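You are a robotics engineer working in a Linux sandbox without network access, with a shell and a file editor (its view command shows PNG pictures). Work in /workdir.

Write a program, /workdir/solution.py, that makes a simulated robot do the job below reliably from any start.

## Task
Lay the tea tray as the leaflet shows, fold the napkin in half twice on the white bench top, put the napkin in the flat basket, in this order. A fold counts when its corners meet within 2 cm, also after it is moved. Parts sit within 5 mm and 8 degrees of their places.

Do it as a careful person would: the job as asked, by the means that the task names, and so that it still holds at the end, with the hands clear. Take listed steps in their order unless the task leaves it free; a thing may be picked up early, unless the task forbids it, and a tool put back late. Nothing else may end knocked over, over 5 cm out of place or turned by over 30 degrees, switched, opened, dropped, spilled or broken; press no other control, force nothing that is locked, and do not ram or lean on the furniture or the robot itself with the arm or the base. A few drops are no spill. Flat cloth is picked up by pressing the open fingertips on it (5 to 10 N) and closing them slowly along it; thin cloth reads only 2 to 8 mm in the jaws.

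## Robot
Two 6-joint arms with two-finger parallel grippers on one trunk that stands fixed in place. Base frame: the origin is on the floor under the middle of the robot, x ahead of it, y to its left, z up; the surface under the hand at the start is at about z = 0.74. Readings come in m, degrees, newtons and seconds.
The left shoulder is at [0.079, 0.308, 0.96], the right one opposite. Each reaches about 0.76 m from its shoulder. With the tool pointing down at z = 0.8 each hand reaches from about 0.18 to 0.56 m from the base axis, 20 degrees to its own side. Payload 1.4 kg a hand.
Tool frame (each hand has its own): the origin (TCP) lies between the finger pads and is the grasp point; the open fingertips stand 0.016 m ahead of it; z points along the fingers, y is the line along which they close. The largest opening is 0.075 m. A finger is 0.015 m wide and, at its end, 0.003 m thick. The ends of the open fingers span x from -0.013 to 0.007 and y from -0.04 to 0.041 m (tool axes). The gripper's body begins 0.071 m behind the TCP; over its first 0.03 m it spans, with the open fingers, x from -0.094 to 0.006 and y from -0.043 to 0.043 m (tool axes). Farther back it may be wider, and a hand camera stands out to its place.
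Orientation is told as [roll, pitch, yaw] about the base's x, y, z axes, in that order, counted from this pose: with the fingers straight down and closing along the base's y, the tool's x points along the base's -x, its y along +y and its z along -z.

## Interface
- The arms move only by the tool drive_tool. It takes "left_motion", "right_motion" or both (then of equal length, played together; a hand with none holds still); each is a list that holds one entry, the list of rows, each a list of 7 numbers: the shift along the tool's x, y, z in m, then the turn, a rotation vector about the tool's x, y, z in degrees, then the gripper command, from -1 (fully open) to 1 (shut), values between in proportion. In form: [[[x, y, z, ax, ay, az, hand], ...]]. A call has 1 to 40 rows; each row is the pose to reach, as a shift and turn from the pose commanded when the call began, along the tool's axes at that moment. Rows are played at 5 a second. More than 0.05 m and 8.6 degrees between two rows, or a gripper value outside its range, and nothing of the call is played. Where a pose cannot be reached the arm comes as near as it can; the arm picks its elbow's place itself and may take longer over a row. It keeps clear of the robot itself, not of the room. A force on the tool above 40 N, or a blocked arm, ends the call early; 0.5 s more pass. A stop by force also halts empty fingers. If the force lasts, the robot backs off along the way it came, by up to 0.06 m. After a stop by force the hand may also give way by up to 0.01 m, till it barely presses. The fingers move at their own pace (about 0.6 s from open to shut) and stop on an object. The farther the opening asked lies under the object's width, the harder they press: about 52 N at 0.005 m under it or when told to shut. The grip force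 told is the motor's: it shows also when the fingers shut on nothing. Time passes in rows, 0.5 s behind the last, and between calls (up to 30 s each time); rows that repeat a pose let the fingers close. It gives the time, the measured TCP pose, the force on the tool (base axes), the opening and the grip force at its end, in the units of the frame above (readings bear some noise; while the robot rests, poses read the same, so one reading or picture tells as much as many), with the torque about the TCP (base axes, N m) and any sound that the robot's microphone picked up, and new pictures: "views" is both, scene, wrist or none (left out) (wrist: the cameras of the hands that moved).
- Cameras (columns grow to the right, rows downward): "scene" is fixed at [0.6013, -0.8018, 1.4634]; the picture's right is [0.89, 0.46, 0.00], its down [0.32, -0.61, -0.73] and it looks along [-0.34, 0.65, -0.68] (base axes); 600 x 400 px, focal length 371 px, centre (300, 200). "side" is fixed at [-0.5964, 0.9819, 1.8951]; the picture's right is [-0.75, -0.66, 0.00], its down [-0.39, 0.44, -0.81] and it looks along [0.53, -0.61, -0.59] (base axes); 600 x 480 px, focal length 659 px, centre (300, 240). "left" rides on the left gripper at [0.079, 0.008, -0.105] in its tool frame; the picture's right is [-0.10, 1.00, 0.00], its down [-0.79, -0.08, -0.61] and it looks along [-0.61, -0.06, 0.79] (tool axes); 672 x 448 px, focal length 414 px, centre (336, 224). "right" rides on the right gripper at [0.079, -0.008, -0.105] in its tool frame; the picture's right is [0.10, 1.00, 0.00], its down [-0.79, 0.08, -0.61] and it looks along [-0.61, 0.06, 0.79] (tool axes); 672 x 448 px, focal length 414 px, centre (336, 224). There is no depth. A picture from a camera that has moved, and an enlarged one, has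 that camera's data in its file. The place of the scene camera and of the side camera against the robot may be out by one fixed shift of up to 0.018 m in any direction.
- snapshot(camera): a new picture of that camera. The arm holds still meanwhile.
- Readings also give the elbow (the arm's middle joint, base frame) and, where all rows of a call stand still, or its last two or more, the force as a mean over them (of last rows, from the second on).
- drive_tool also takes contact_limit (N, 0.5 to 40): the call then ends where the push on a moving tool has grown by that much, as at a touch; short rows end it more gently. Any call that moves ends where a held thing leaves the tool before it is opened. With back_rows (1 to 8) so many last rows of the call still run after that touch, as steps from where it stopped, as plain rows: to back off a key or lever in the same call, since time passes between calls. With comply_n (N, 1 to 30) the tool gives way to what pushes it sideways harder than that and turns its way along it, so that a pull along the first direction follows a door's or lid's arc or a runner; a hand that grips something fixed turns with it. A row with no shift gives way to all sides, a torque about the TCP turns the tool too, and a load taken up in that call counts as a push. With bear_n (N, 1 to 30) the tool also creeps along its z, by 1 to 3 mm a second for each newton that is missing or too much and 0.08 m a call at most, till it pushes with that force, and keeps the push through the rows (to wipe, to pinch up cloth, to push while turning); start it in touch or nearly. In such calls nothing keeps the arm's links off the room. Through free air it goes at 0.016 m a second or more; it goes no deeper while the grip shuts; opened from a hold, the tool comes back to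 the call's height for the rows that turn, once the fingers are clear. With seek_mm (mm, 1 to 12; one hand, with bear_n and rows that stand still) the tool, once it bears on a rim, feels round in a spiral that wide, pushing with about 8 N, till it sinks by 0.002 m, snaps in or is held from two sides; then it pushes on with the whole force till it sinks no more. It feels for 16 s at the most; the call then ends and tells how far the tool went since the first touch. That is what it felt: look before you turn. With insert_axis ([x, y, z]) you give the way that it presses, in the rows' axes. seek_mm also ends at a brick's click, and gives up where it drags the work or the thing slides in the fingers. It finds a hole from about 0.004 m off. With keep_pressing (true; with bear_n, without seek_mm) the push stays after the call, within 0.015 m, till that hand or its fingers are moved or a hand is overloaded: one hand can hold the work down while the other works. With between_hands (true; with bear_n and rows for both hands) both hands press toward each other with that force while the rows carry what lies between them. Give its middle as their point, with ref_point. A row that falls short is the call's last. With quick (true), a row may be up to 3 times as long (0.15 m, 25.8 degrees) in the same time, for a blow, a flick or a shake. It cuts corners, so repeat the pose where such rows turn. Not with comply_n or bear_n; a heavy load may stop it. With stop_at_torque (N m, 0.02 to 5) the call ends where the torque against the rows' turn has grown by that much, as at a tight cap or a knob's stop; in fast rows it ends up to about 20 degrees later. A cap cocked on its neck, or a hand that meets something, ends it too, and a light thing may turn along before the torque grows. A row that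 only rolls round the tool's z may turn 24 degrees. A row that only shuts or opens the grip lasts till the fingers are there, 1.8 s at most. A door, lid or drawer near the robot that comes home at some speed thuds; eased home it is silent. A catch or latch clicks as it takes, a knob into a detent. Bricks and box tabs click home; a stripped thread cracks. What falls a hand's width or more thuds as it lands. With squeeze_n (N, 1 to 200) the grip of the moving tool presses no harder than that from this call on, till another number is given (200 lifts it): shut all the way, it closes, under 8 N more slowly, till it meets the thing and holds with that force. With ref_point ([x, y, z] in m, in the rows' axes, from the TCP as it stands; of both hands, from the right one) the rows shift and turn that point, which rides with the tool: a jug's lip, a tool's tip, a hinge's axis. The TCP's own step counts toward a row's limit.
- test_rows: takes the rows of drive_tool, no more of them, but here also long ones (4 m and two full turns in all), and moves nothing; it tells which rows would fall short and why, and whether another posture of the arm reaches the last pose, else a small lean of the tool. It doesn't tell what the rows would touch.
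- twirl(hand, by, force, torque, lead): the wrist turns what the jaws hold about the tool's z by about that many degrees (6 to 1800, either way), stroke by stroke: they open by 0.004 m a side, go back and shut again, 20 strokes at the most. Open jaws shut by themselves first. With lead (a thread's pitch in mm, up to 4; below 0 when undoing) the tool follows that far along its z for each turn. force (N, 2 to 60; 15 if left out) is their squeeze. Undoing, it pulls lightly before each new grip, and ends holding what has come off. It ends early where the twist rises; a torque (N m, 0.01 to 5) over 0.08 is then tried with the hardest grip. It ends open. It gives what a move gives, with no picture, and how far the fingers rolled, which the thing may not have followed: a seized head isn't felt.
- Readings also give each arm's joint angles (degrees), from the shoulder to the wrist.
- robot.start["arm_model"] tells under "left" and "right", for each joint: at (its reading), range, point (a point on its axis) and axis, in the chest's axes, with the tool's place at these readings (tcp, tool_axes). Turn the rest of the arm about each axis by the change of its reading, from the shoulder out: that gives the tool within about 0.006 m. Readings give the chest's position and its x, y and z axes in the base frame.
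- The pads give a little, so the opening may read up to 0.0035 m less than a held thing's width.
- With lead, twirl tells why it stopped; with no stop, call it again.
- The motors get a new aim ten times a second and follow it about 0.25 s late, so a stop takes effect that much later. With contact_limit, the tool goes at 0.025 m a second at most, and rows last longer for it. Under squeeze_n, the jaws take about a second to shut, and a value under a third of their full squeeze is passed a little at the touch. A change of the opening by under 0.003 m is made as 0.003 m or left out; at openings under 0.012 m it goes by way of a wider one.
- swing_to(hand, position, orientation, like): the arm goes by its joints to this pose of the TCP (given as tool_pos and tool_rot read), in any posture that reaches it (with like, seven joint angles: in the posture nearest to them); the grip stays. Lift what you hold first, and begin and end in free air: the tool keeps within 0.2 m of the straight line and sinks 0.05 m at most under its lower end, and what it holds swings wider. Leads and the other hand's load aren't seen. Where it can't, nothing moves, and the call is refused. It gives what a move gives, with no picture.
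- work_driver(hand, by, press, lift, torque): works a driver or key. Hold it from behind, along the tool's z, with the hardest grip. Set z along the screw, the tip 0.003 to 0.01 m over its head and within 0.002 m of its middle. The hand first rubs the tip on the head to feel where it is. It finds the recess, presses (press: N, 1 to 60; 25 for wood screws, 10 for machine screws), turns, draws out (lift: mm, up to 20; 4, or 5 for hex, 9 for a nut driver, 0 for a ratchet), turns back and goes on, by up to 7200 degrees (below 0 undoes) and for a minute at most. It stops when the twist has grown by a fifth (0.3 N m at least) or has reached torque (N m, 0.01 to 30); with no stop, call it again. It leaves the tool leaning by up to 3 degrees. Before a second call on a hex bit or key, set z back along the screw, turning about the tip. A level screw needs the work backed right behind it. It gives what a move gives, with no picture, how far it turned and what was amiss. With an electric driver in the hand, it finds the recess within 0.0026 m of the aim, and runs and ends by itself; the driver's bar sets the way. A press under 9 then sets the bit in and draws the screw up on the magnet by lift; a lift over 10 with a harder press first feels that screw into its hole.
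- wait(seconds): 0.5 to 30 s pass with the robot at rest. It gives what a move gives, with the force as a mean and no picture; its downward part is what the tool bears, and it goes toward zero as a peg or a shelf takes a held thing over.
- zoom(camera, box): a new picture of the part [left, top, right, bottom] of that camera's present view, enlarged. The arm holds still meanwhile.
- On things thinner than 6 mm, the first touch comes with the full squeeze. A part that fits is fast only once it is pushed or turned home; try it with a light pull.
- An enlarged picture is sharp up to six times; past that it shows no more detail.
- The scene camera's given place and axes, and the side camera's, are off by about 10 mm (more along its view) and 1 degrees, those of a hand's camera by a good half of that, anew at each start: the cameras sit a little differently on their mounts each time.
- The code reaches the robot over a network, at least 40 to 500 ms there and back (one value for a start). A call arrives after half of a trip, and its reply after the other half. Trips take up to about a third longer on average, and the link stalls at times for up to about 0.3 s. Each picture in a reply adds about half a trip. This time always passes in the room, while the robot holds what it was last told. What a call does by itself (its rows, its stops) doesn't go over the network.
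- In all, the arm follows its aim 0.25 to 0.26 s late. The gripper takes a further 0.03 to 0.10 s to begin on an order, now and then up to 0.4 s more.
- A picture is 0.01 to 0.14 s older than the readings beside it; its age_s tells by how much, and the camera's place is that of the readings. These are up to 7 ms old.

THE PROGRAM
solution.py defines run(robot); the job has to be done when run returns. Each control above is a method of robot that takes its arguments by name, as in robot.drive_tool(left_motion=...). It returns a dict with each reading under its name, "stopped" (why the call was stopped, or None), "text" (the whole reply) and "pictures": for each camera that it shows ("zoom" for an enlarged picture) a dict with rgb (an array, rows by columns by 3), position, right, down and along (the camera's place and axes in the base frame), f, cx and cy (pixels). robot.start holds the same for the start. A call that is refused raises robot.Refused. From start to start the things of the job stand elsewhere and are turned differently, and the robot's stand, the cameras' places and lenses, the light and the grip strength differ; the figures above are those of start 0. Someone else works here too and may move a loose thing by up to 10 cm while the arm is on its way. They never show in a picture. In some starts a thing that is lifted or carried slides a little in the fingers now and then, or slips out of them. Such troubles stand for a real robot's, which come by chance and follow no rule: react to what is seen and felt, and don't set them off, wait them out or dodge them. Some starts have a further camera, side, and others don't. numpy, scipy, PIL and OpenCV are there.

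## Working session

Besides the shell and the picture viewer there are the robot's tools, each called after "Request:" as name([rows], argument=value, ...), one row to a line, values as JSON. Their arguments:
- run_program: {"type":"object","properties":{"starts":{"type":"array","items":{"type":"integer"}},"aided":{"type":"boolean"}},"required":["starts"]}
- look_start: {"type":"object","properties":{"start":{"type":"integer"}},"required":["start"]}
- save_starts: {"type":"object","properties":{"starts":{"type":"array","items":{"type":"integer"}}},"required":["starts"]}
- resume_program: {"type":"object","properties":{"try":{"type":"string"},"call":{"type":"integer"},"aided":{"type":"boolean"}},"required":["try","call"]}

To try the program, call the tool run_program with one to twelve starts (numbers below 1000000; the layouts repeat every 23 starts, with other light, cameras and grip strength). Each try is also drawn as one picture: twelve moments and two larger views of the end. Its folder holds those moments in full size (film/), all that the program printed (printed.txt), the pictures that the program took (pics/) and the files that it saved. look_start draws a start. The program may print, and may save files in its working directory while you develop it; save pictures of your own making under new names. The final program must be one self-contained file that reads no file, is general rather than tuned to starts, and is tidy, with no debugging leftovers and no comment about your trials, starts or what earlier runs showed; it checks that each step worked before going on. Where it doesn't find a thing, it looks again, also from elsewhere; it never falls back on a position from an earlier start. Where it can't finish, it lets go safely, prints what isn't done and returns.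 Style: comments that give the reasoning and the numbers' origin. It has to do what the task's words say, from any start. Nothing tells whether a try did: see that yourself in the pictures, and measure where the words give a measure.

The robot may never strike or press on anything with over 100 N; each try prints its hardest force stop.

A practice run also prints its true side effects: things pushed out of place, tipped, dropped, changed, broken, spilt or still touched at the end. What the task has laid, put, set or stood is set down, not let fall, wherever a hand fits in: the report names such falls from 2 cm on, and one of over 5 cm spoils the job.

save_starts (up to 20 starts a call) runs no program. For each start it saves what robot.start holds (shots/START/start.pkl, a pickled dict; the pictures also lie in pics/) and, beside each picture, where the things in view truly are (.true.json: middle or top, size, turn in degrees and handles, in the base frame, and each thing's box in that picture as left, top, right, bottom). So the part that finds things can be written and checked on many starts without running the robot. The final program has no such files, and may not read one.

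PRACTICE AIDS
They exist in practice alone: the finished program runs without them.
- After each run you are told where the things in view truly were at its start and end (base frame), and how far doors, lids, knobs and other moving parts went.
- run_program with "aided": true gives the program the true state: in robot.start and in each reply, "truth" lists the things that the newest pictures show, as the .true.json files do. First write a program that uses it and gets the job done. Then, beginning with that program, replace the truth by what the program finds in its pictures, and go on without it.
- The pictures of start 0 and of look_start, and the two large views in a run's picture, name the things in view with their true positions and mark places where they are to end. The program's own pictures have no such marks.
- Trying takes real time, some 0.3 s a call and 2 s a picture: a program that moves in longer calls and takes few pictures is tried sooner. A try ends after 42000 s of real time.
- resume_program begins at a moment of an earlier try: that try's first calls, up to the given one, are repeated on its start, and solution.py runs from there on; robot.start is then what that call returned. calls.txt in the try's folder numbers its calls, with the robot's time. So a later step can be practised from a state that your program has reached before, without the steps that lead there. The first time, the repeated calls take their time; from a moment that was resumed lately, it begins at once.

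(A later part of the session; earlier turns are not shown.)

```bash
cd /workdir; wc -l src/*.py; cat src/85_folds.py
```

```text
    78 src/10_geometry.py
   162 src/20_arm.py
   113 src/25_body.py
   133 src/30_view.py
   244 src/35_calibrate.py
    98 src/40_shapes.py
   227 src/45_parts.py
    40 src/47_leaflet.py
   220 src/50_room.py
   171 src/60_survey.py
   481 src/70_tray.py
   172 src/80_napkin.py
   277 src/82_pinch.py
   410 src/85_folds.py
    47 src/90_run.py
  2873 total
# ---------------------------------------------------------------- folding the napkin
#
# The napkin is 304 mm square and limp. A flap that is turned over springs back and drags its layers apart,
# so both folds are draped: the cloth is lifted till it hangs and is then laid down in the wanted shape.
# The tables give fingertip places in mm in a Sheet, and way, lean, tilt and spin in degrees.

def crowding(room, us, vs, sheet):
    """What it costs that a rectangle of the bench is near other things; as a last resort the cloth may brush a rim."""
    points = sheet.at(*np.moveaxis(grid_over(*np.transpose([us, vs]), 10).reshape(-1, 2, 1), 1, 0))
    gaps = [(abs(thing.local(points)[:, :2]) - half).max(axis=1) for thing, half in ((room.tray, TRAY_HALF), (room.basket, BASKET_HALF))]
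    gaps += [np.linalg.norm((points - part.place)[:, :2], axis=1) - part.kind.shape.radius for part in room.parts]
    gap = np.min(gaps + [room.leaflet.distance(points)])
    return strain(max(gap, 0.008), 0.035, 0.008) + 1000 * max(0, 0.008 - gap) if gap > -0.01 else np.inf


def best_sheet(ys, price, planners):
    """The sheet that is cheapest with its price and its plans, each made by planner(sheet, limit).

    Every second place and turn is tried first, and then those round the best, or all if none will do.
    """
    xs, ways = np.arange(0.26, 0.43, 0.02), rad(np.arange(0, 41, 8))
    best, best_index, least = None, None, np.inf
    for index in sorted(map(np.array, product(*(range(len(values)) for values in (xs, ys, ways)))), key=lambda index: (index % 2 == 0).any()):
        if best and (index % 2 == 0).any() and abs(index - best_index).max() > 1:
            continue
        sheet = min((Sheet(np.array([xs[index[0]], ys[index[1]] + nudge, BENCH]), ways[index[2]]) for nudge in (0, -0.007, 0.007)), key=price)
        cost = price(sheet)
        for planner in planners:
            cost += planner(sheet, least - cost).cost if cost < least else 0
        if cost < least:
            best, best_index, least = sheet, index, cost
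    if not best:
        raise Trouble('there is no room on the bench to fold the napkin in')
    trace('SHEET', best.origin, round(np.degrees(best.way)), round(least, 1))
    return best


# First fold: both hands pinch the centre line, so that the halves hang down equally, and draw it toward the
# robot till the napkin lies behind it as a strip. Rows: v from the strip's crease, z, lean.
# The hems, 140 mm below the pinch, first graze the bench and so come to trail; a slack lay would tuck them under.
FIRST_LAY = [(223, 175, 12), (223, 145, 12), (213, 127, 12), (148, 120, 12), (108, 95, 15), (73, 60, 35), (40, 28, 38), (18, 6, 38)]
# With 55 mm between the fingertips the ridge is high enough to be held.
RIDGE_GAP = 0.055


def first_stations(arm, line, half, strip, tilt, spin):
    def station(sheet, u, v, z, lean, leans, *more):
        return Station(sheet.pinch(arm, u - arm.sign * half, v, z, 0, lean, -tilt * np.sign(spin), spin), ((), leans, (), ()), *more)
    in_air = (12, -12, 22, -24)
    return ([station(line, 0, 0, 0, -0.3, (), RIDGE_GAP, lambda pinch: raised([pinch], 0.05)), station(line, 0, 0, 175, 0, in_air)]
            + [station(strip, 152, v, z, lean, in_air if z > 90 else (-12,)) for v, z, lean in FIRST_LAY[:-1]]
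            + [station(strip, 152, *FIRST_LAY[-1], (-12,), 0.016, lambda pinch: [pinch.backed(0.05)])])


def plan_first_fold(planner, line, half, strip, limit=np.inf):
    """Each hand keeps one tilt throughout, since a change would twist the crease; it has its camera outside if it can.

    Tilted fingers press with a corner and may gather too much cloth, so a tilt is dear.
    """
    hands, extra = [], 0.0
    for arm in planner.gauges:
        best, least, price = None, limit - extra, 0.0
        for tilt, side in sorted(product((0, 8, 16, 24, 32), (1, -1)), key=lambda style: style[0] - 10 * style[1]):
            stations, cost = first_stations(arm, line, half, strip, tilt, 90 * side * arm.sign), tilt * (tilt + 24) / 32 + 1 - side
            total = cost + planner.arrange([[station] for station in stations], least - cost).cost
            if total < least:
                best, least, price = stations, total, cost
        if not best:
            return NO_PLAN
        hands, extra = hands + [best], extra + price
    plan = planner.arrange(list(zip(*hands)), limit - extra)
    return plan._replace(cost=plan.cost + extra)


def strip_spot(planner, line, half):
    """Where the strip is best laid: in easy reach for this fold and, unless sliding it comes cheaper, for the next."""
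    def pick_or_slide(strip, limit):
        # The cloth may come to lie 15 mm nearer to the trunk than it was meant to.
        return Plan(min(plan_pick(planner, strip.moved(0, -15), min(limit, DEAREST_PICK)).cost, SLIDE_PRICE), None)
    return best_sheet(line.origin[1] + np.arange(-0.06, 0.22, 0.02), partial(crowding, planner.room, (0, 305), (0, 235)),
                      [pick_or_slide, partial(plan_first_fold, planner, line, half)])


def first_fold(room, attempt):
    """Fold the flat napkin to a strip with its crease toward the robot."""
    cloth, square, planner = room.cloth, room.cloth.squared(0.0), Planner(room)
    left, right = cloth.middle_of_side(-square.u), cloth.middle_of_side(square.u)
    # The pinches sit 22 and 28 mm inside the side hems, and a new attempt tries 4 mm farther in; much more, and the ends flare.
    line, half = Sheet((left + right) / 2, heading(right - left) + np.pi / 2).moved(-3, 0), apart(left, right) * 500 - 25 - 4 * attempt
    probe('flat', line, half)
    strip = strip_spot(planner, line, half)
    stages = plan_first_fold(planner, line, half, strip).stages
    for arm in room.body.arms:
        room.park(arm)
    pinch_shut(room, stages[0], RIDGE_GAP, lean_on(room, stages[0], RIDGE_GAP, 11))
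    probe('pinched', line)
    move(room, [raised(stages[0], 0.012)], 0.004)
    move(room, stages[1:4], 0.014)
    move(room, stages[3:4], rows=6)
    check_cloth(stages[3])
    room.napkin = strip.moved(152, 74)
    move(room, stages[4:-1])
    move(room, stages[-1:], 0.008)
    probe('laid', strip)
    let_go(room, stages[-1])


# Second fold, taking up: the right hand grips the crease at the strip's left end and lifts it, turning so
# that the end of the strip stands on edge like a fin. The left hand can then grip the fin's free corner,
# both its layers, by their faces.
CREASE_GAP, FIN_GAP = 0.04, 0.064
FIN_LIFT = [(28, 20, 45, 10, 35, -8, -65), (50, 43, 80, 25, 45, -5, -35), (68, 58, 96, 45, 45, 0, 0)]
# Where the fin's free corner hangs, and where the corner is to be in the left hand (tool axes, from the fingertips).
FIN_CORNER, BITE = (6, 157, 32), np.array([-0.031, 0.0, -0.012])
# Each hand's row while the strip hangs from both: v, z over the table's, way, lean, tilt, spin; and its leeway.
HANGING = {'left': ((122, 0, -90, 25, 0, -100), ((), (-10, 10, 20, 30), (12, 24), (-15,))),
           'right': ((18, -8, 5, 55, 0, 0), ((15, -15), (-10, 10), (), ()))}
HANG_HEIGHT = 305
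# These grips are delicate and leave the arms little leeway; where they cost too much, the strip is slid elsewhere first.
DEAREST_PICK, SLIDE_PRICE = 9, 16


def hanging(room, sheet, u, z, twist=0):
    """Stations that hold the strip's end level. `twist` turns the right hand toward the way that the strip is drawn."""
    stations = []
    for arm in room.body.arms:
        (v, higher, way, lean, tilt, spin), leeway = HANGING[arm.side]
        stations.append(Station(sheet.pinch(arm, u, v, z + higher, way, lean, tilt, spin + twist * (arm.sign < 0)), leeway))
    return stations


def fin_company(pinch):
    """The two pinches from which the left hand looks at the corner, and the one from which it goes in."""
    return [pinch.backed(0.085).shifted(side * pinch.axes[:, 1]) for side in (-0.03, 0.03)] + [pinch.backed(0.04)]


def plan_pick(planner, strip, limit=np.inf):
    left, right = planner.gauges
    crease = Station(strip.pinch(right, 19, 14, 1, 0, 20, -10, -90), ((10, -10, -20), (8, -6), (), ()),
                     CREASE_GAP, partial(crease_company, CREASE_GAP))
    lifts = [Station(strip.pinch(right, *row), ((-15,), (10,), (), ())) for row in FIN_LIFT]
    corner = strip.pinch(left, *FIN_CORNER, -90, 35, 0, -130)
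    grip = Station(corner.shifted(-corner.axes @ BITE), ((20,), (10, -10), (), ()), FIN_GAP, fin_company)
    rise = [Station(strip.pinch(left, 37, 128, 72, -90, 30, 0, -120), ((), (10, 20), (12, 24), ())),
            Station(strip.pinch(right, 45, 25, 110, 25, 50, 0, 0), ((-15,), (-10,), (), ()))]
    return planner.arrange([[crease], [lifts[0]], [lifts[1]], [grip, lifts[2]], rise, hanging(planner.room, strip, 40, 200),
                            hanging(planner.room, strip, 20, HANG_HEIGHT)], limit)


def plan_slide(planner, strip, goal, limit=np.inf):
    """Both shut hands lean on the strip's centre line, pointing away from their shoulders, and go with it."""
    def station(sheet, arm, u):
        way = np.degrees(arm.bearing(strip.at(u, 74))[0] - strip.way)
        return Station(sheet.pinch(arm, u, 74, 0, way, 15, 0, 0), ((20, -20, 40, -40), (-10, 10, 20), (), ()),
                       company=lambda pinch: raised([pinch], 0.05))
    return planner.arrange([[station(sheet, arm, u) for arm, u in zip(planner.gauges, (55, 245))]
                            for sheet in (strip, strip.halfway(goal), goal)], limit)


def slide_strip(room, strip):
    """Slide the strip to where its end is easy to take. Pressed by two fingertips, both layers go along."""
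    planner = Planner(room)

    def price(goal):
        return 20 * apart(goal.origin, strip.origin) + sum(crowding(room, (0, 305), (0, 150), sheet) for sheet in (goal, strip.halfway(goal)))
    # It may end a centimetre short of its goal, or beyond it.
    picks = [lambda goal, limit, by=by: plan_pick(planner, goal.moved(by, by), limit) for by in (-7, 7)]
    goal = best_sheet(room.basket.place[1] + np.arange(0.22, 0.46, 0.02), price, picks + [partial(plan_slide, planner, strip)])
    stages = plan_slide(planner, strip, goal).stages
    for arm in room.body.arms:
        room.park(arm)
    pushes = lean_on(room, stages[0], 0.0, 7)
    room.napkin = goal.moved(152, 74)
    move(room, stages[1:] + stages[-1:], 0.008, pushes=pushes)
    probe('slid', goal)
    unpress(room, stages[-1], pushes)
    move(room, [raised(stages[-1], 0.05)], 0.008)
    room.park(room.body.left)


def handy_strip(room):
    """The frame of the strip, once it lies where its end can be taken."""
    strip = room.cloth.near_left(room.napkin.way)
    if not plan_pick(Planner(room), strip, DEAREST_PICK).stages:
        probe('slide', strip)
        slide_strip(room, strip)
        find_napkin(room, FOLDED_EDGE)
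    return room.cloth.near_left(room.napkin.way)


def take_corner(room, strip, grip, fin):
    """Grip the fin's free corner with the left hand, which first looks at it from two sides."""
    views, looks = [], fin_company(grip)[:2]
    hover(room, looks[0], FIN_GAP)
    for look in looks:
        move(room, [[look]])
        room.body.settle([grip.arm], 0.002, 1)
        views.append(room.body.look(grip.arm))
    expected = strip.at(*FIN_CORNER)
    corner = raised_corner(room, views, expected, expected - fin.tips)
    corner = probe('corner', strip, corner, 2)
    if np.linalg.norm(corner - expected) > 0.045:
        raise Trouble('the end of the strip has not come up')
    grip = grip.shifted(corner - grip.tips - grip.axes @ BITE)
    if room.gauge(grip.arm, alone=True, touching=True)(grip.reached(grip.arm.goal), FIN_GAP) < -0.004:
        raise Trouble('there is no room for the left hand at the corner')
    move(room, [[grip.backed(0.04)], [grip]], 0.008)
    room.body.settle([grip.arm], 0.0015, 2)
    change_jaws(room, [grip], 0.012)
    shut(room, [grip])
    try:
        check_cloth([grip], 0.0014)
    except Trouble:
        change_jaws(room, [grip], FIN_GAP)
        move(room, [[grip.backed(0.085)]], 0.008)
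        raise


def take_end(room, strip, attempt):
    """Take the strip by its left end with both hands and lift it till it hangs free."""
    left, right = room.body.arms
    stages = plan_pick(Planner(room), strip).stages
    if not stages:
        raise Trouble('the hands do not reach the end of the strip')
    room.park(left)
    take_crease(room, deeper(stages[0][0], attempt), CREASE_GAP, run_up=attempt % 2)
    grip, fin = stages[3]
    move(room, stages[1:3] + [[fin]])
    room.body.settle([right], 0.002, 2)
    probe('fin', strip)
    try:
        take_corner(room, strip, grip, fin)
    except Trouble:
        # The end goes back the way it came, so that the strip lies flat for another attempt.
        room.park(left)
        move(room, [stages[2], stages[1], raised(stages[0], 0.006)], 0.008)
        let_go(room, [right.pinch])
        raise
    move(room, stages[4:], 0.014)
    check_cloth(stages[-1])
    probe('hang', strip)


# Second fold, laying: rows (u, z, twist) in a Sheet that has the strip's free end at u = 0. The end grazes the
# bench, is dragged till its layers lie straight, and half of the strip is paid out behind it.
SECOND_LAY = [(-90, HANG_HEIGHT, 0), (-80, 280, 12), (-52, 260, 24), (20, 242, 36), (78, 222, 40), (118, 198, 40), (135, 165, 36),
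              (146, 144, 32)]
# Then the held end goes back over the laid half, the jaws turning to lie flat: the left hand's row, the right one's.
FOLD_BACK = [((114, 122, 130, -86, 32, 0, -97), (114, 17, 127, 0, 55, 0, 0)),
             ((72, 122, 92, -82, 42, 0, -94), (76, 17, 93, 0, 52, 0, -38)),
             ((40, 122, 51, -77, 50, 0, -91), (45, 17, 56, 0, 48, 0, -68)),
             ((19, 122, 20, -75, 55, 0, -90), (24, 17, 28, 0, 45, 0, -85))]
BACK_LEEWAY = ((15, -15), (10, -10), (12, 24), ()), ((15,), (-10, -20), (), (20,))
LOWER_CORNER = (0, 138)


def plan_lay(planner, spot, limit=np.inf):
    stages = [hanging(planner.room, spot, *row) for row in SECOND_LAY]
    stages += [[Station(spot.pinch(arm, *row), leeway) for arm, row, leeway in zip(planner.gauges, rows, BACK_LEEWAY)]
               for rows in FOLD_BACK]
    stages[-1][0] = stages[-1][0]._replace(gap=0.016, company=lambda pinch: [pinch.shifted(-0.012 * UP), pinch.backed(0.05)])
    stages[-1][1] = stages[-1][1]._replace(gap=0.02, company=lambda pinch: [pinch.shifted(-0.035 * spot.v)])
    return planner.arrange(stages, limit)


def lay_spot(room):
    """Where the second fold is best made: in easy reach, and so that the packet can be drawn into the basket."""
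    planner = Planner(room)
    return best_sheet(room.basket.place[1] + np.arange(0.22, 0.46, 0.02),
                      lambda sheet: crowding(room, (-70, 185), (-15, 170), sheet) + detour(room, sheet),
                      [partial(plan_stow, planner), partial(plan_lay, planner)])


def second_fold(room, attempt):
    """Fold the strip to a packet that has its crease on the right, toward the basket."""
    left, right = room.body.arms
    was_moved(room, room.basket)
    strip, spot = handy_strip(room), lay_spot(room)
    probe('strip', strip)
    stages = plan_lay(Planner(room), spot).stages
    take_end(room, strip, attempt)
    room.napkin = spot.moved(76, 64)
    move(room, stages[:1], 0.012)
    move(room, stages[:1], rows=5)
    probe('over', spot)
    move(room, stages[1:6])
    probe('drawn', spot)
    move(room, stages[6:-4])
    probe('apex', spot)
    # Halfway back the left hand's camera sees the lower corner, and the rest of the way is aimed at that.
    move(room, stages[-4:-2], 0.01)
    lower = expected = spot.at(*LOWER_CORNER)
    for _ in range(3):
        lower, sure = flat_corner(room, room.body.look(left), lower, spot.v - spot.u)
        if sure:
            break
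        move(room, [[pinch.shifted(lower - expected) for pinch in stages[-3]]], 0.008)
    # The corner that shows is that of the longer of two layers; the aim is halfway between theirs.
    lower = lower + 0.0035 * spot.u
    lower = probe('lower', spot, lower, 0)
    # The upper corner creeps outward once it is let go.
    lower = lower + 0.002 * spot.u - 0.008 * spot.v
    move(room, [[pinch.shifted(lower - expected) for pinch in stage] for stage in stages[-3:] + stages[-1:]], 0.008)
    probe('down', spot)
    change_jaws(room, [right.pinch.opened(0.016)], 0.02)
    move(room, [[right.pinch.shifted(0.006 * UP - 0.035 * spot.v)]], 0.008)
    last = left.pinch._replace(tips=at_height(lower - left.pinch.axes @ BITE, BENCH + 0.009))
    move(room, [[last]] * 2, 0.006)
    probe('low', spot)
    let_go(room, [last])
    move(room, [raised([left.pinch], 0.03)])


# ---------------------------------------------------------------- into the basket
#
# Hung from one pinch the packet would fall open. So it is drawn along the bench by its crease, which keeps
# the layers trailing in line, and over the basket's rim.

# The grip is near the closed corner, where it drags no layer over another: mm in from the crease and from the near side.
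BITE_DEPTH, BITE_ALONG, PIN_GAP = 16, 40, 0.07
# Held off its middle, the packet trails square to the basket when it is drawn this many degrees aslant.
SLANT = 26
# Rows (u, v, z, lean) in the lane. The crease's drooping ends must clear the rim, and the hand keeps
# advancing as it comes down, so that the layers stay taut.
INTO_BASKET = [(0, 205, 62, 40), (0, 144, 66, 40), (0, 64, 54, 35), (0, 18, 42, 30), (0, 4, 26, 24), (0, 0, 11, 20)]


def basket_sheet(room):
    """The frame in the basket's middle whose v leads out over its left side."""
    return Sheet(room.basket.place, np.pi / 2 + wrapped(4 * room.basket.yaw) / 4)


def lane(room):
    """The frame where the pinch is to end for the packet to lie in the basket's middle; v leads back along its way."""
    square = basket_sheet(room)
    return Sheet(square.at(BITE_ALONG - 83, BITE_DEPTH - 83), square.way - rad(SLANT))


def detour(room, packet):
    """What it costs that the packet has too short a run to swing into the lane."""
    aside, run, _ = lane(room).local(packet.at(152 - BITE_DEPTH, BITE_ALONG))
    return max(0, abs(aside) - 0.6 * (run - INTO_BASKET[0][1])) / 20


def scoop_company(grip):
    """The wide open hand with its lower fingertip just under the crease, beside it, and above that."""
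    under, beside = (grip.opened(FULL_GAP).shifted(-back * flat(grip.way)) for back in (0.01, 0.036))
    return [under, beside, beside.shifted(0.04 * UP)]


def plan_stow(planner, packet, limit=np.inf, crease=152):
    (left, right), way_in, leeway = planner.gauges, lane(planner.room), ((), (-10, 10), (10, 20, -10, -20), ())
    pin = Station(packet.pinch(left, 40, 72, 0, -90, 30, 0, 0), ((15, -15, 30, -30), (-10, 10), (), ()), PIN_GAP,
                  lambda pinch: raised([pinch], 0.04))
    grip = packet.pinch(right, crease - BITE_DEPTH, BITE_ALONG, 1, 90, 35, 0, 90)
    stages = [[pin, Station(grip, ((), (), (10, -10, -20), ()), FULL_GAP, scoop_company)],
              [Station(grip.shifted(0.008 * packet.u + 0.021 * UP), leeway)]]
    stages += [[Station(way_in.pinch(right, u, v, z, SLANT, lean, 0, 90), leeway)] for u, v, z, lean in INTO_BASKET]
    return planner.arrange(stages, limit)


def take_packet(room, pin, grip):
    """Slide the right hand's lower finger under the crease and shut it, while the left hand holds the layers in place."""
    left, right = room.body.arms
    under, beside, above = scoop_company(grip)
    room.park(right)
    hover(room, pin.shifted(0.04 * UP), PIN_GAP)
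    hover(room, above, FULL_GAP)
    check_unmoved(room, right)
    touch_bench(room, beside, beside.tips[2] - grip.tips[2])
    move(room, [raised([beside], 0.005), raised([under], 0.002)], 0.005)
    room.body.settle([right], 0.001, 2)
    move(room, [raised([pin], 0.016), [pin]], 0.005)
    pushes = press(room, [pin], 7)
    for attempt in range(3):
        bite = deeper(grip, attempt)
        if attempt:
            change_jaws(room, raised(scoop_company(bite)[:1], 0.002), FULL_GAP)
        change_jaws(room, [bite.opened(0.012)], 0.012)
        shut(room, [bite])
        # Under 2.3 mm the jaws hold only the outer layer, which they would draw off the inner one.
        if right.gap > 0.0023:
            break
    unpress(room, [pin], pushes)
    move(room, [raised([pin], 0.04)], 0.008)
    room.park(left)
    check_cloth([grip])


def stow(room, attempt):
    """Draw the packet into the basket."""
    was_moved(room, room.basket)
    packet = room.cloth.near_left(room.napkin.way)
    crease = packet.local(room.cloth.hem(packet.at(100, BITE_ALONG), packet.u))[0]
    probe('packet', packet, crease)
    stages = plan_stow(Planner(room), packet, crease=crease).stages
    if not stages:
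        raise Trouble('the hands do not reach the folded napkin')
    pin, grip = stages[0]
    take_packet(room, pin, deeper(grip, attempt))
    probe('gripped', packet)
    move(room, stages[1:2], 0.008)
    move(room, stages[2:3], 0.01)
    check_cloth(stages[2])
    room.napkin = Sheet(room.basket.place, basket_sheet(room).way - np.pi / 2)
    probe('entry', basket_sheet(room))
    move(room, stages[3:-1])
    move(room, stages[-1:], 0.008)
    probe('in', basket_sheet(room))
    let_go(room, stages[-1], 0.04)
```

```bash
cd /workdir; cat src/90_run.py; cat exp/zi.py
```

```text
# ---------------------------------------------------------------- the job

def work_napkin(room, step, folds, worked):
    """Do a step that starts from so many folds, again if need be, till the napkin's outline shows that it worked."""
    for attempt in range(4):
        if room.cloth.folds != folds:
            raise Trouble('the napkin does not lie in the shape that this step needs')
        try:
            step(room, attempt)
        except Trouble as trouble:
            print(f'Trying again: {trouble}.')
            set_cloth_down(room)
            back_off(room)
        find_napkin(room, FOLDED_EDGE)
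        if worked(room.cloth):
            return
    raise Trouble('four attempts did not do it')


def fold_napkin(room):
    find_napkin(room, BENCH + 0.001)
    work_napkin(room, first_fold, 0, lambda cloth: cloth.folds == 1)
    work_napkin(room, second_fold, 1, lambda cloth: cloth.folds == 2)


def put_napkin_away(room):
    # An edge may lean on the basket's wall.
    work_napkin(room, stow, 2, lambda cloth: cloth.folds == 2 and abs(room.basket.local(cloth.outline)[:, :2]).max() < BASKET_HALF + 0.01)


def run(robot):
    room = Room(Body(robot))
    steps = [(survey, 'finding the things'), (lay_tray, 'laying the tea tray'), (fold_napkin, 'folding the napkin twice'),
             (put_napkin_away, 'putting the napkin in the basket')]
    try:
        while steps:
            steps[0][0](room)
            del steps[0]
    except Exception as trouble:
        print(f'Giving up: {trouble}.')
    finally:
        print('Not done: ' + ', '.join(name for _, name in steps) + '.' if steps else 'All done.')
        for leave in (set_cloth_down, back_off, *(partial(Room.park, arm=arm) for arm in room.body.arms)):
            with suppress(Exception):
                leave(room)
USE='230 232 235 239 242 245 247 250 210 211 209 212'.split()
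# lean, gap, depth beyond the foot, along, advance
SV=[(55,50,2,45,8),(55,50,8,45,8),(55,50,6,45,17),(55,50,5,45,0)]
# A inside outline, along from far hem, gap, force, diagonal
WV=[(4,28,45,8,0),(4,28,45,4,0),(7,0,55,8,1),(4,70,60,8,0),(4,28,32,8,0),(4,28,64,12,0)]
def choose(k):
    global S_LEAN,S_GAP,S_DEPTH,BITE_DEPTH,BITE_ALONG,S_ADV,SLANT
    S_LEAN,S_GAP,S_DEPTH,BITE_ALONG,S_ADV=SV[k]; BITE_DEPTH=14
    SLANT=round(.85*np.degrees(np.arctan2(76-BITE_ALONG,76-BITE_DEPTH))); trace('VARIANT',k,*SV[k])
def lane(room):
    square = basket_sheet(room)
    return Sheet(square.at(BITE_ALONG - 81, BITE_DEPTH - 76), square.way - rad(SLANT))
def closing(grip,gap): return grip.opened(gap).shifted(-S_ADV/1e3*min(gap/.034,1)*flat(grip.way))
def scoop_company(grip):
    beside=grip.opened(S_GAP/1e3).shifted(-.038*flat(grip.way))
    return [closing(grip,S_GAP/1e3), beside, beside.shifted(0.04 * UP)]
def plan_stow(planner, packet, limit=np.inf, crease=152):
    (left, right), way_in, leeway = planner.gauges, lane(planner.room), ((), (-10, 10), (10, 20, -10, -20), ())
    grip = packet.pinch(right, crease - BITE_DEPTH, BITE_ALONG, 1, 90, S_LEAN, -12, 90)
    stages = [[Station(grip, ((), (-5,), (12, -10, -18), ()), S_GAP/1e3, scoop_company)],
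              [Station(grip.shifted(0.008 * packet.u + 0.021 * UP)._replace(lean=rad(46),tilt=0.), leeway)]]
    stages += [[Station(way_in.pinch(right, u, v, z, SLANT, lean, 0, 90), leeway)] for u, v, z, lean in INTO_BASKET]
    return planner.arrange(stages, limit)
def take_packet(room, packet, grip, attempt):
    left, right = room.body.arms; gap=S_GAP/1e3
    under, beside, above = scoop_company(grip)
    room.park(left)
    hover(room, above, gap)
    check_unmoved(room, right)
    touch_bench(room, beside, beside.tips[2] - grip.tips[2])
    move(room, [raised([beside], 0.005)], 0.005); room.body.settle([right], 0.001, 2)
    LOG[0].tag='foot'; view=room.body.look(right); LOG[0].tag=''
    foot=Cloth(room,[view],BENCH+.001).hem(at_height(grip.tips-.02*packet.u,BENCH),packet.u)
    C=nap(LOG[0])[ORDER]
    trace('foot',round(packet.local(foot)[0]-packet.local(C[0])[0]),'from crease',round(packet.local(foot)[0]-packet.local(grip.tips)[0]-BITE_DEPTH),'pose',np.degrees([grip.way-packet.way,grip.lean,grip.tilt]).round())
    grip=grip._replace(tips=at_height(foot-(S_DEPTH+3*attempt)/1e3*packet.u,grip.tips[2]))
    move(room, [raised([closing(grip,gap)], 0.001)], 0.005)
    room.body.settle([right], 0.001, 2); probe('down',packet); picture('slid',None,right)
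    for g in (.034,.022,.012):
        change_jaws(room,[closing(grip,g)],g)
        if g==.022: room.body.settle([right], 0.001, 1); picture('closing',None,right)
    probe('low',packet)
    shut(room, [grip]); picture('shut',None,right)
    trace('tips',*fmt(packet.local(right.tips())-packet.local(grip.tips)))
    check_cloth([grip])
    return grip
def stow(room, attempt):
    packet = room.cloth.near_left(room.napkin.way)
    crease = packet.local(room.cloth.hem(packet.at(100, BITE_ALONG), packet.u))[0]
    probe('packet', packet, crease)
    stages = plan_stow(Planner(room), packet, crease=crease).stages
    if not stages:
        raise Trouble('the hands do not reach the folded napkin')
    take_packet(room, packet, stages[0][0], attempt)
    probe('gripped', packet)
    move(room, stages[1:2], 0.008)
    move(room, stages[2:3], 0.01)
    check_cloth(stages[2])
    room.napkin = Sheet(room.basket.place, basket_sheet(room).way - np.pi / 2)
    probe('entry', basket_sheet(room))
    move(room, stages[3:-1])
    move(room, stages[-1:], 0.008)
    probe('in', basket_sheet(room))
    let_go(room, stages[-1], 0.04)
def tuck(room,frame,k):
    A,along,gap,force,diag=WV[k]; right=room.body.right
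    LOG[0].tag='basketview'; find_napkin(room,BENCH+.007); LOG[0].tag=''
    square=room.napkin; tip=room.cloth.farthest(square.v-square.u)
    if diag: edge=Sheet(tip,square.way-rad(35))
    else: edge=Sheet(room.cloth.hem(tip+.03*square.u-along/1e3*square.v,-square.u),square.way)
    L=edge.local(nap(LOG[0])[ORDER]); e=L[3,0]-L[:3,0].min(); by=max(e,7)
    trace('WORM',k,*WV[k],'e',round(e),'hem',*fmt(frame.local(edge.origin)),'truth',*fmt(L[:,:2]),'turn',round(np.degrees(square.way-frame.way)))
    st=Station(edge.pinch(right,A+gap/2,0,6,0,0,0,0),((),(10,-10,20,-20,30),(),(180,-180)),gap/1e3,lambda p:raised([p],.05))
    plan=Planner(room).arrange([[st]])
    if not plan.stages: trace('no plan'); return
    start=plan.stages[0][0]
    pushes=lean_on(room,[start],gap/1e3,force); p0=right.tips(); probe('down',frame); picture('tuck0',None,right)
    n=int(by/3.4)
    move(room,[[start.shifted(-by/2e3*edge.u)]],rows=n,gaps={right:np.linspace(gap,gap-by,n+1)[1:]/1e3},pushes=pushes)
    move(room,[[right.pinch]],rows=2,pushes=pushes)
    trace('went',round(by),*fmt(edge.local(right.tips())-edge.local(p0)),round(right.gap*1e3,1),right.force.round(1),'off',*fmt(edge.local(p0)-edge.local(start.tips))); probe('low',frame); picture('tuck1',None,right)
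    unpress(room,[right.pinch],pushes); move(room,[raised([right.pinch],.05)],.008); probe('done',frame)
@guarded
def run(robot,room,n):
    i=USE.index(n) if n in USE else 0; choose(i%4); PICS[0]=False; TRUST[0]=1e9; right=room.body.right
    room.napkin=Sheet(at_height(nap(robot).mean(0),BENCH),0.)
    globals()['was_moved']=lambda room,thing:False
    fold_napkin(room)
    for attempt in range(3):
        try: stow(room,attempt); break
        except Trouble as e: trace('EMPTY',e); set_cloth_down(room); back_off(room); find_napkin(room,FOLDED_EDGE)
    frame=Sheet(room.basket.place,basket_sheet(room).way-np.pi/2); probe('basket',frame)
    for k in (i//2,(i//2+2+i%2)%6):
        try: tuck(room,frame,k)
        except Trouble as e: trace('EMPTY',e); back_off(room)
```

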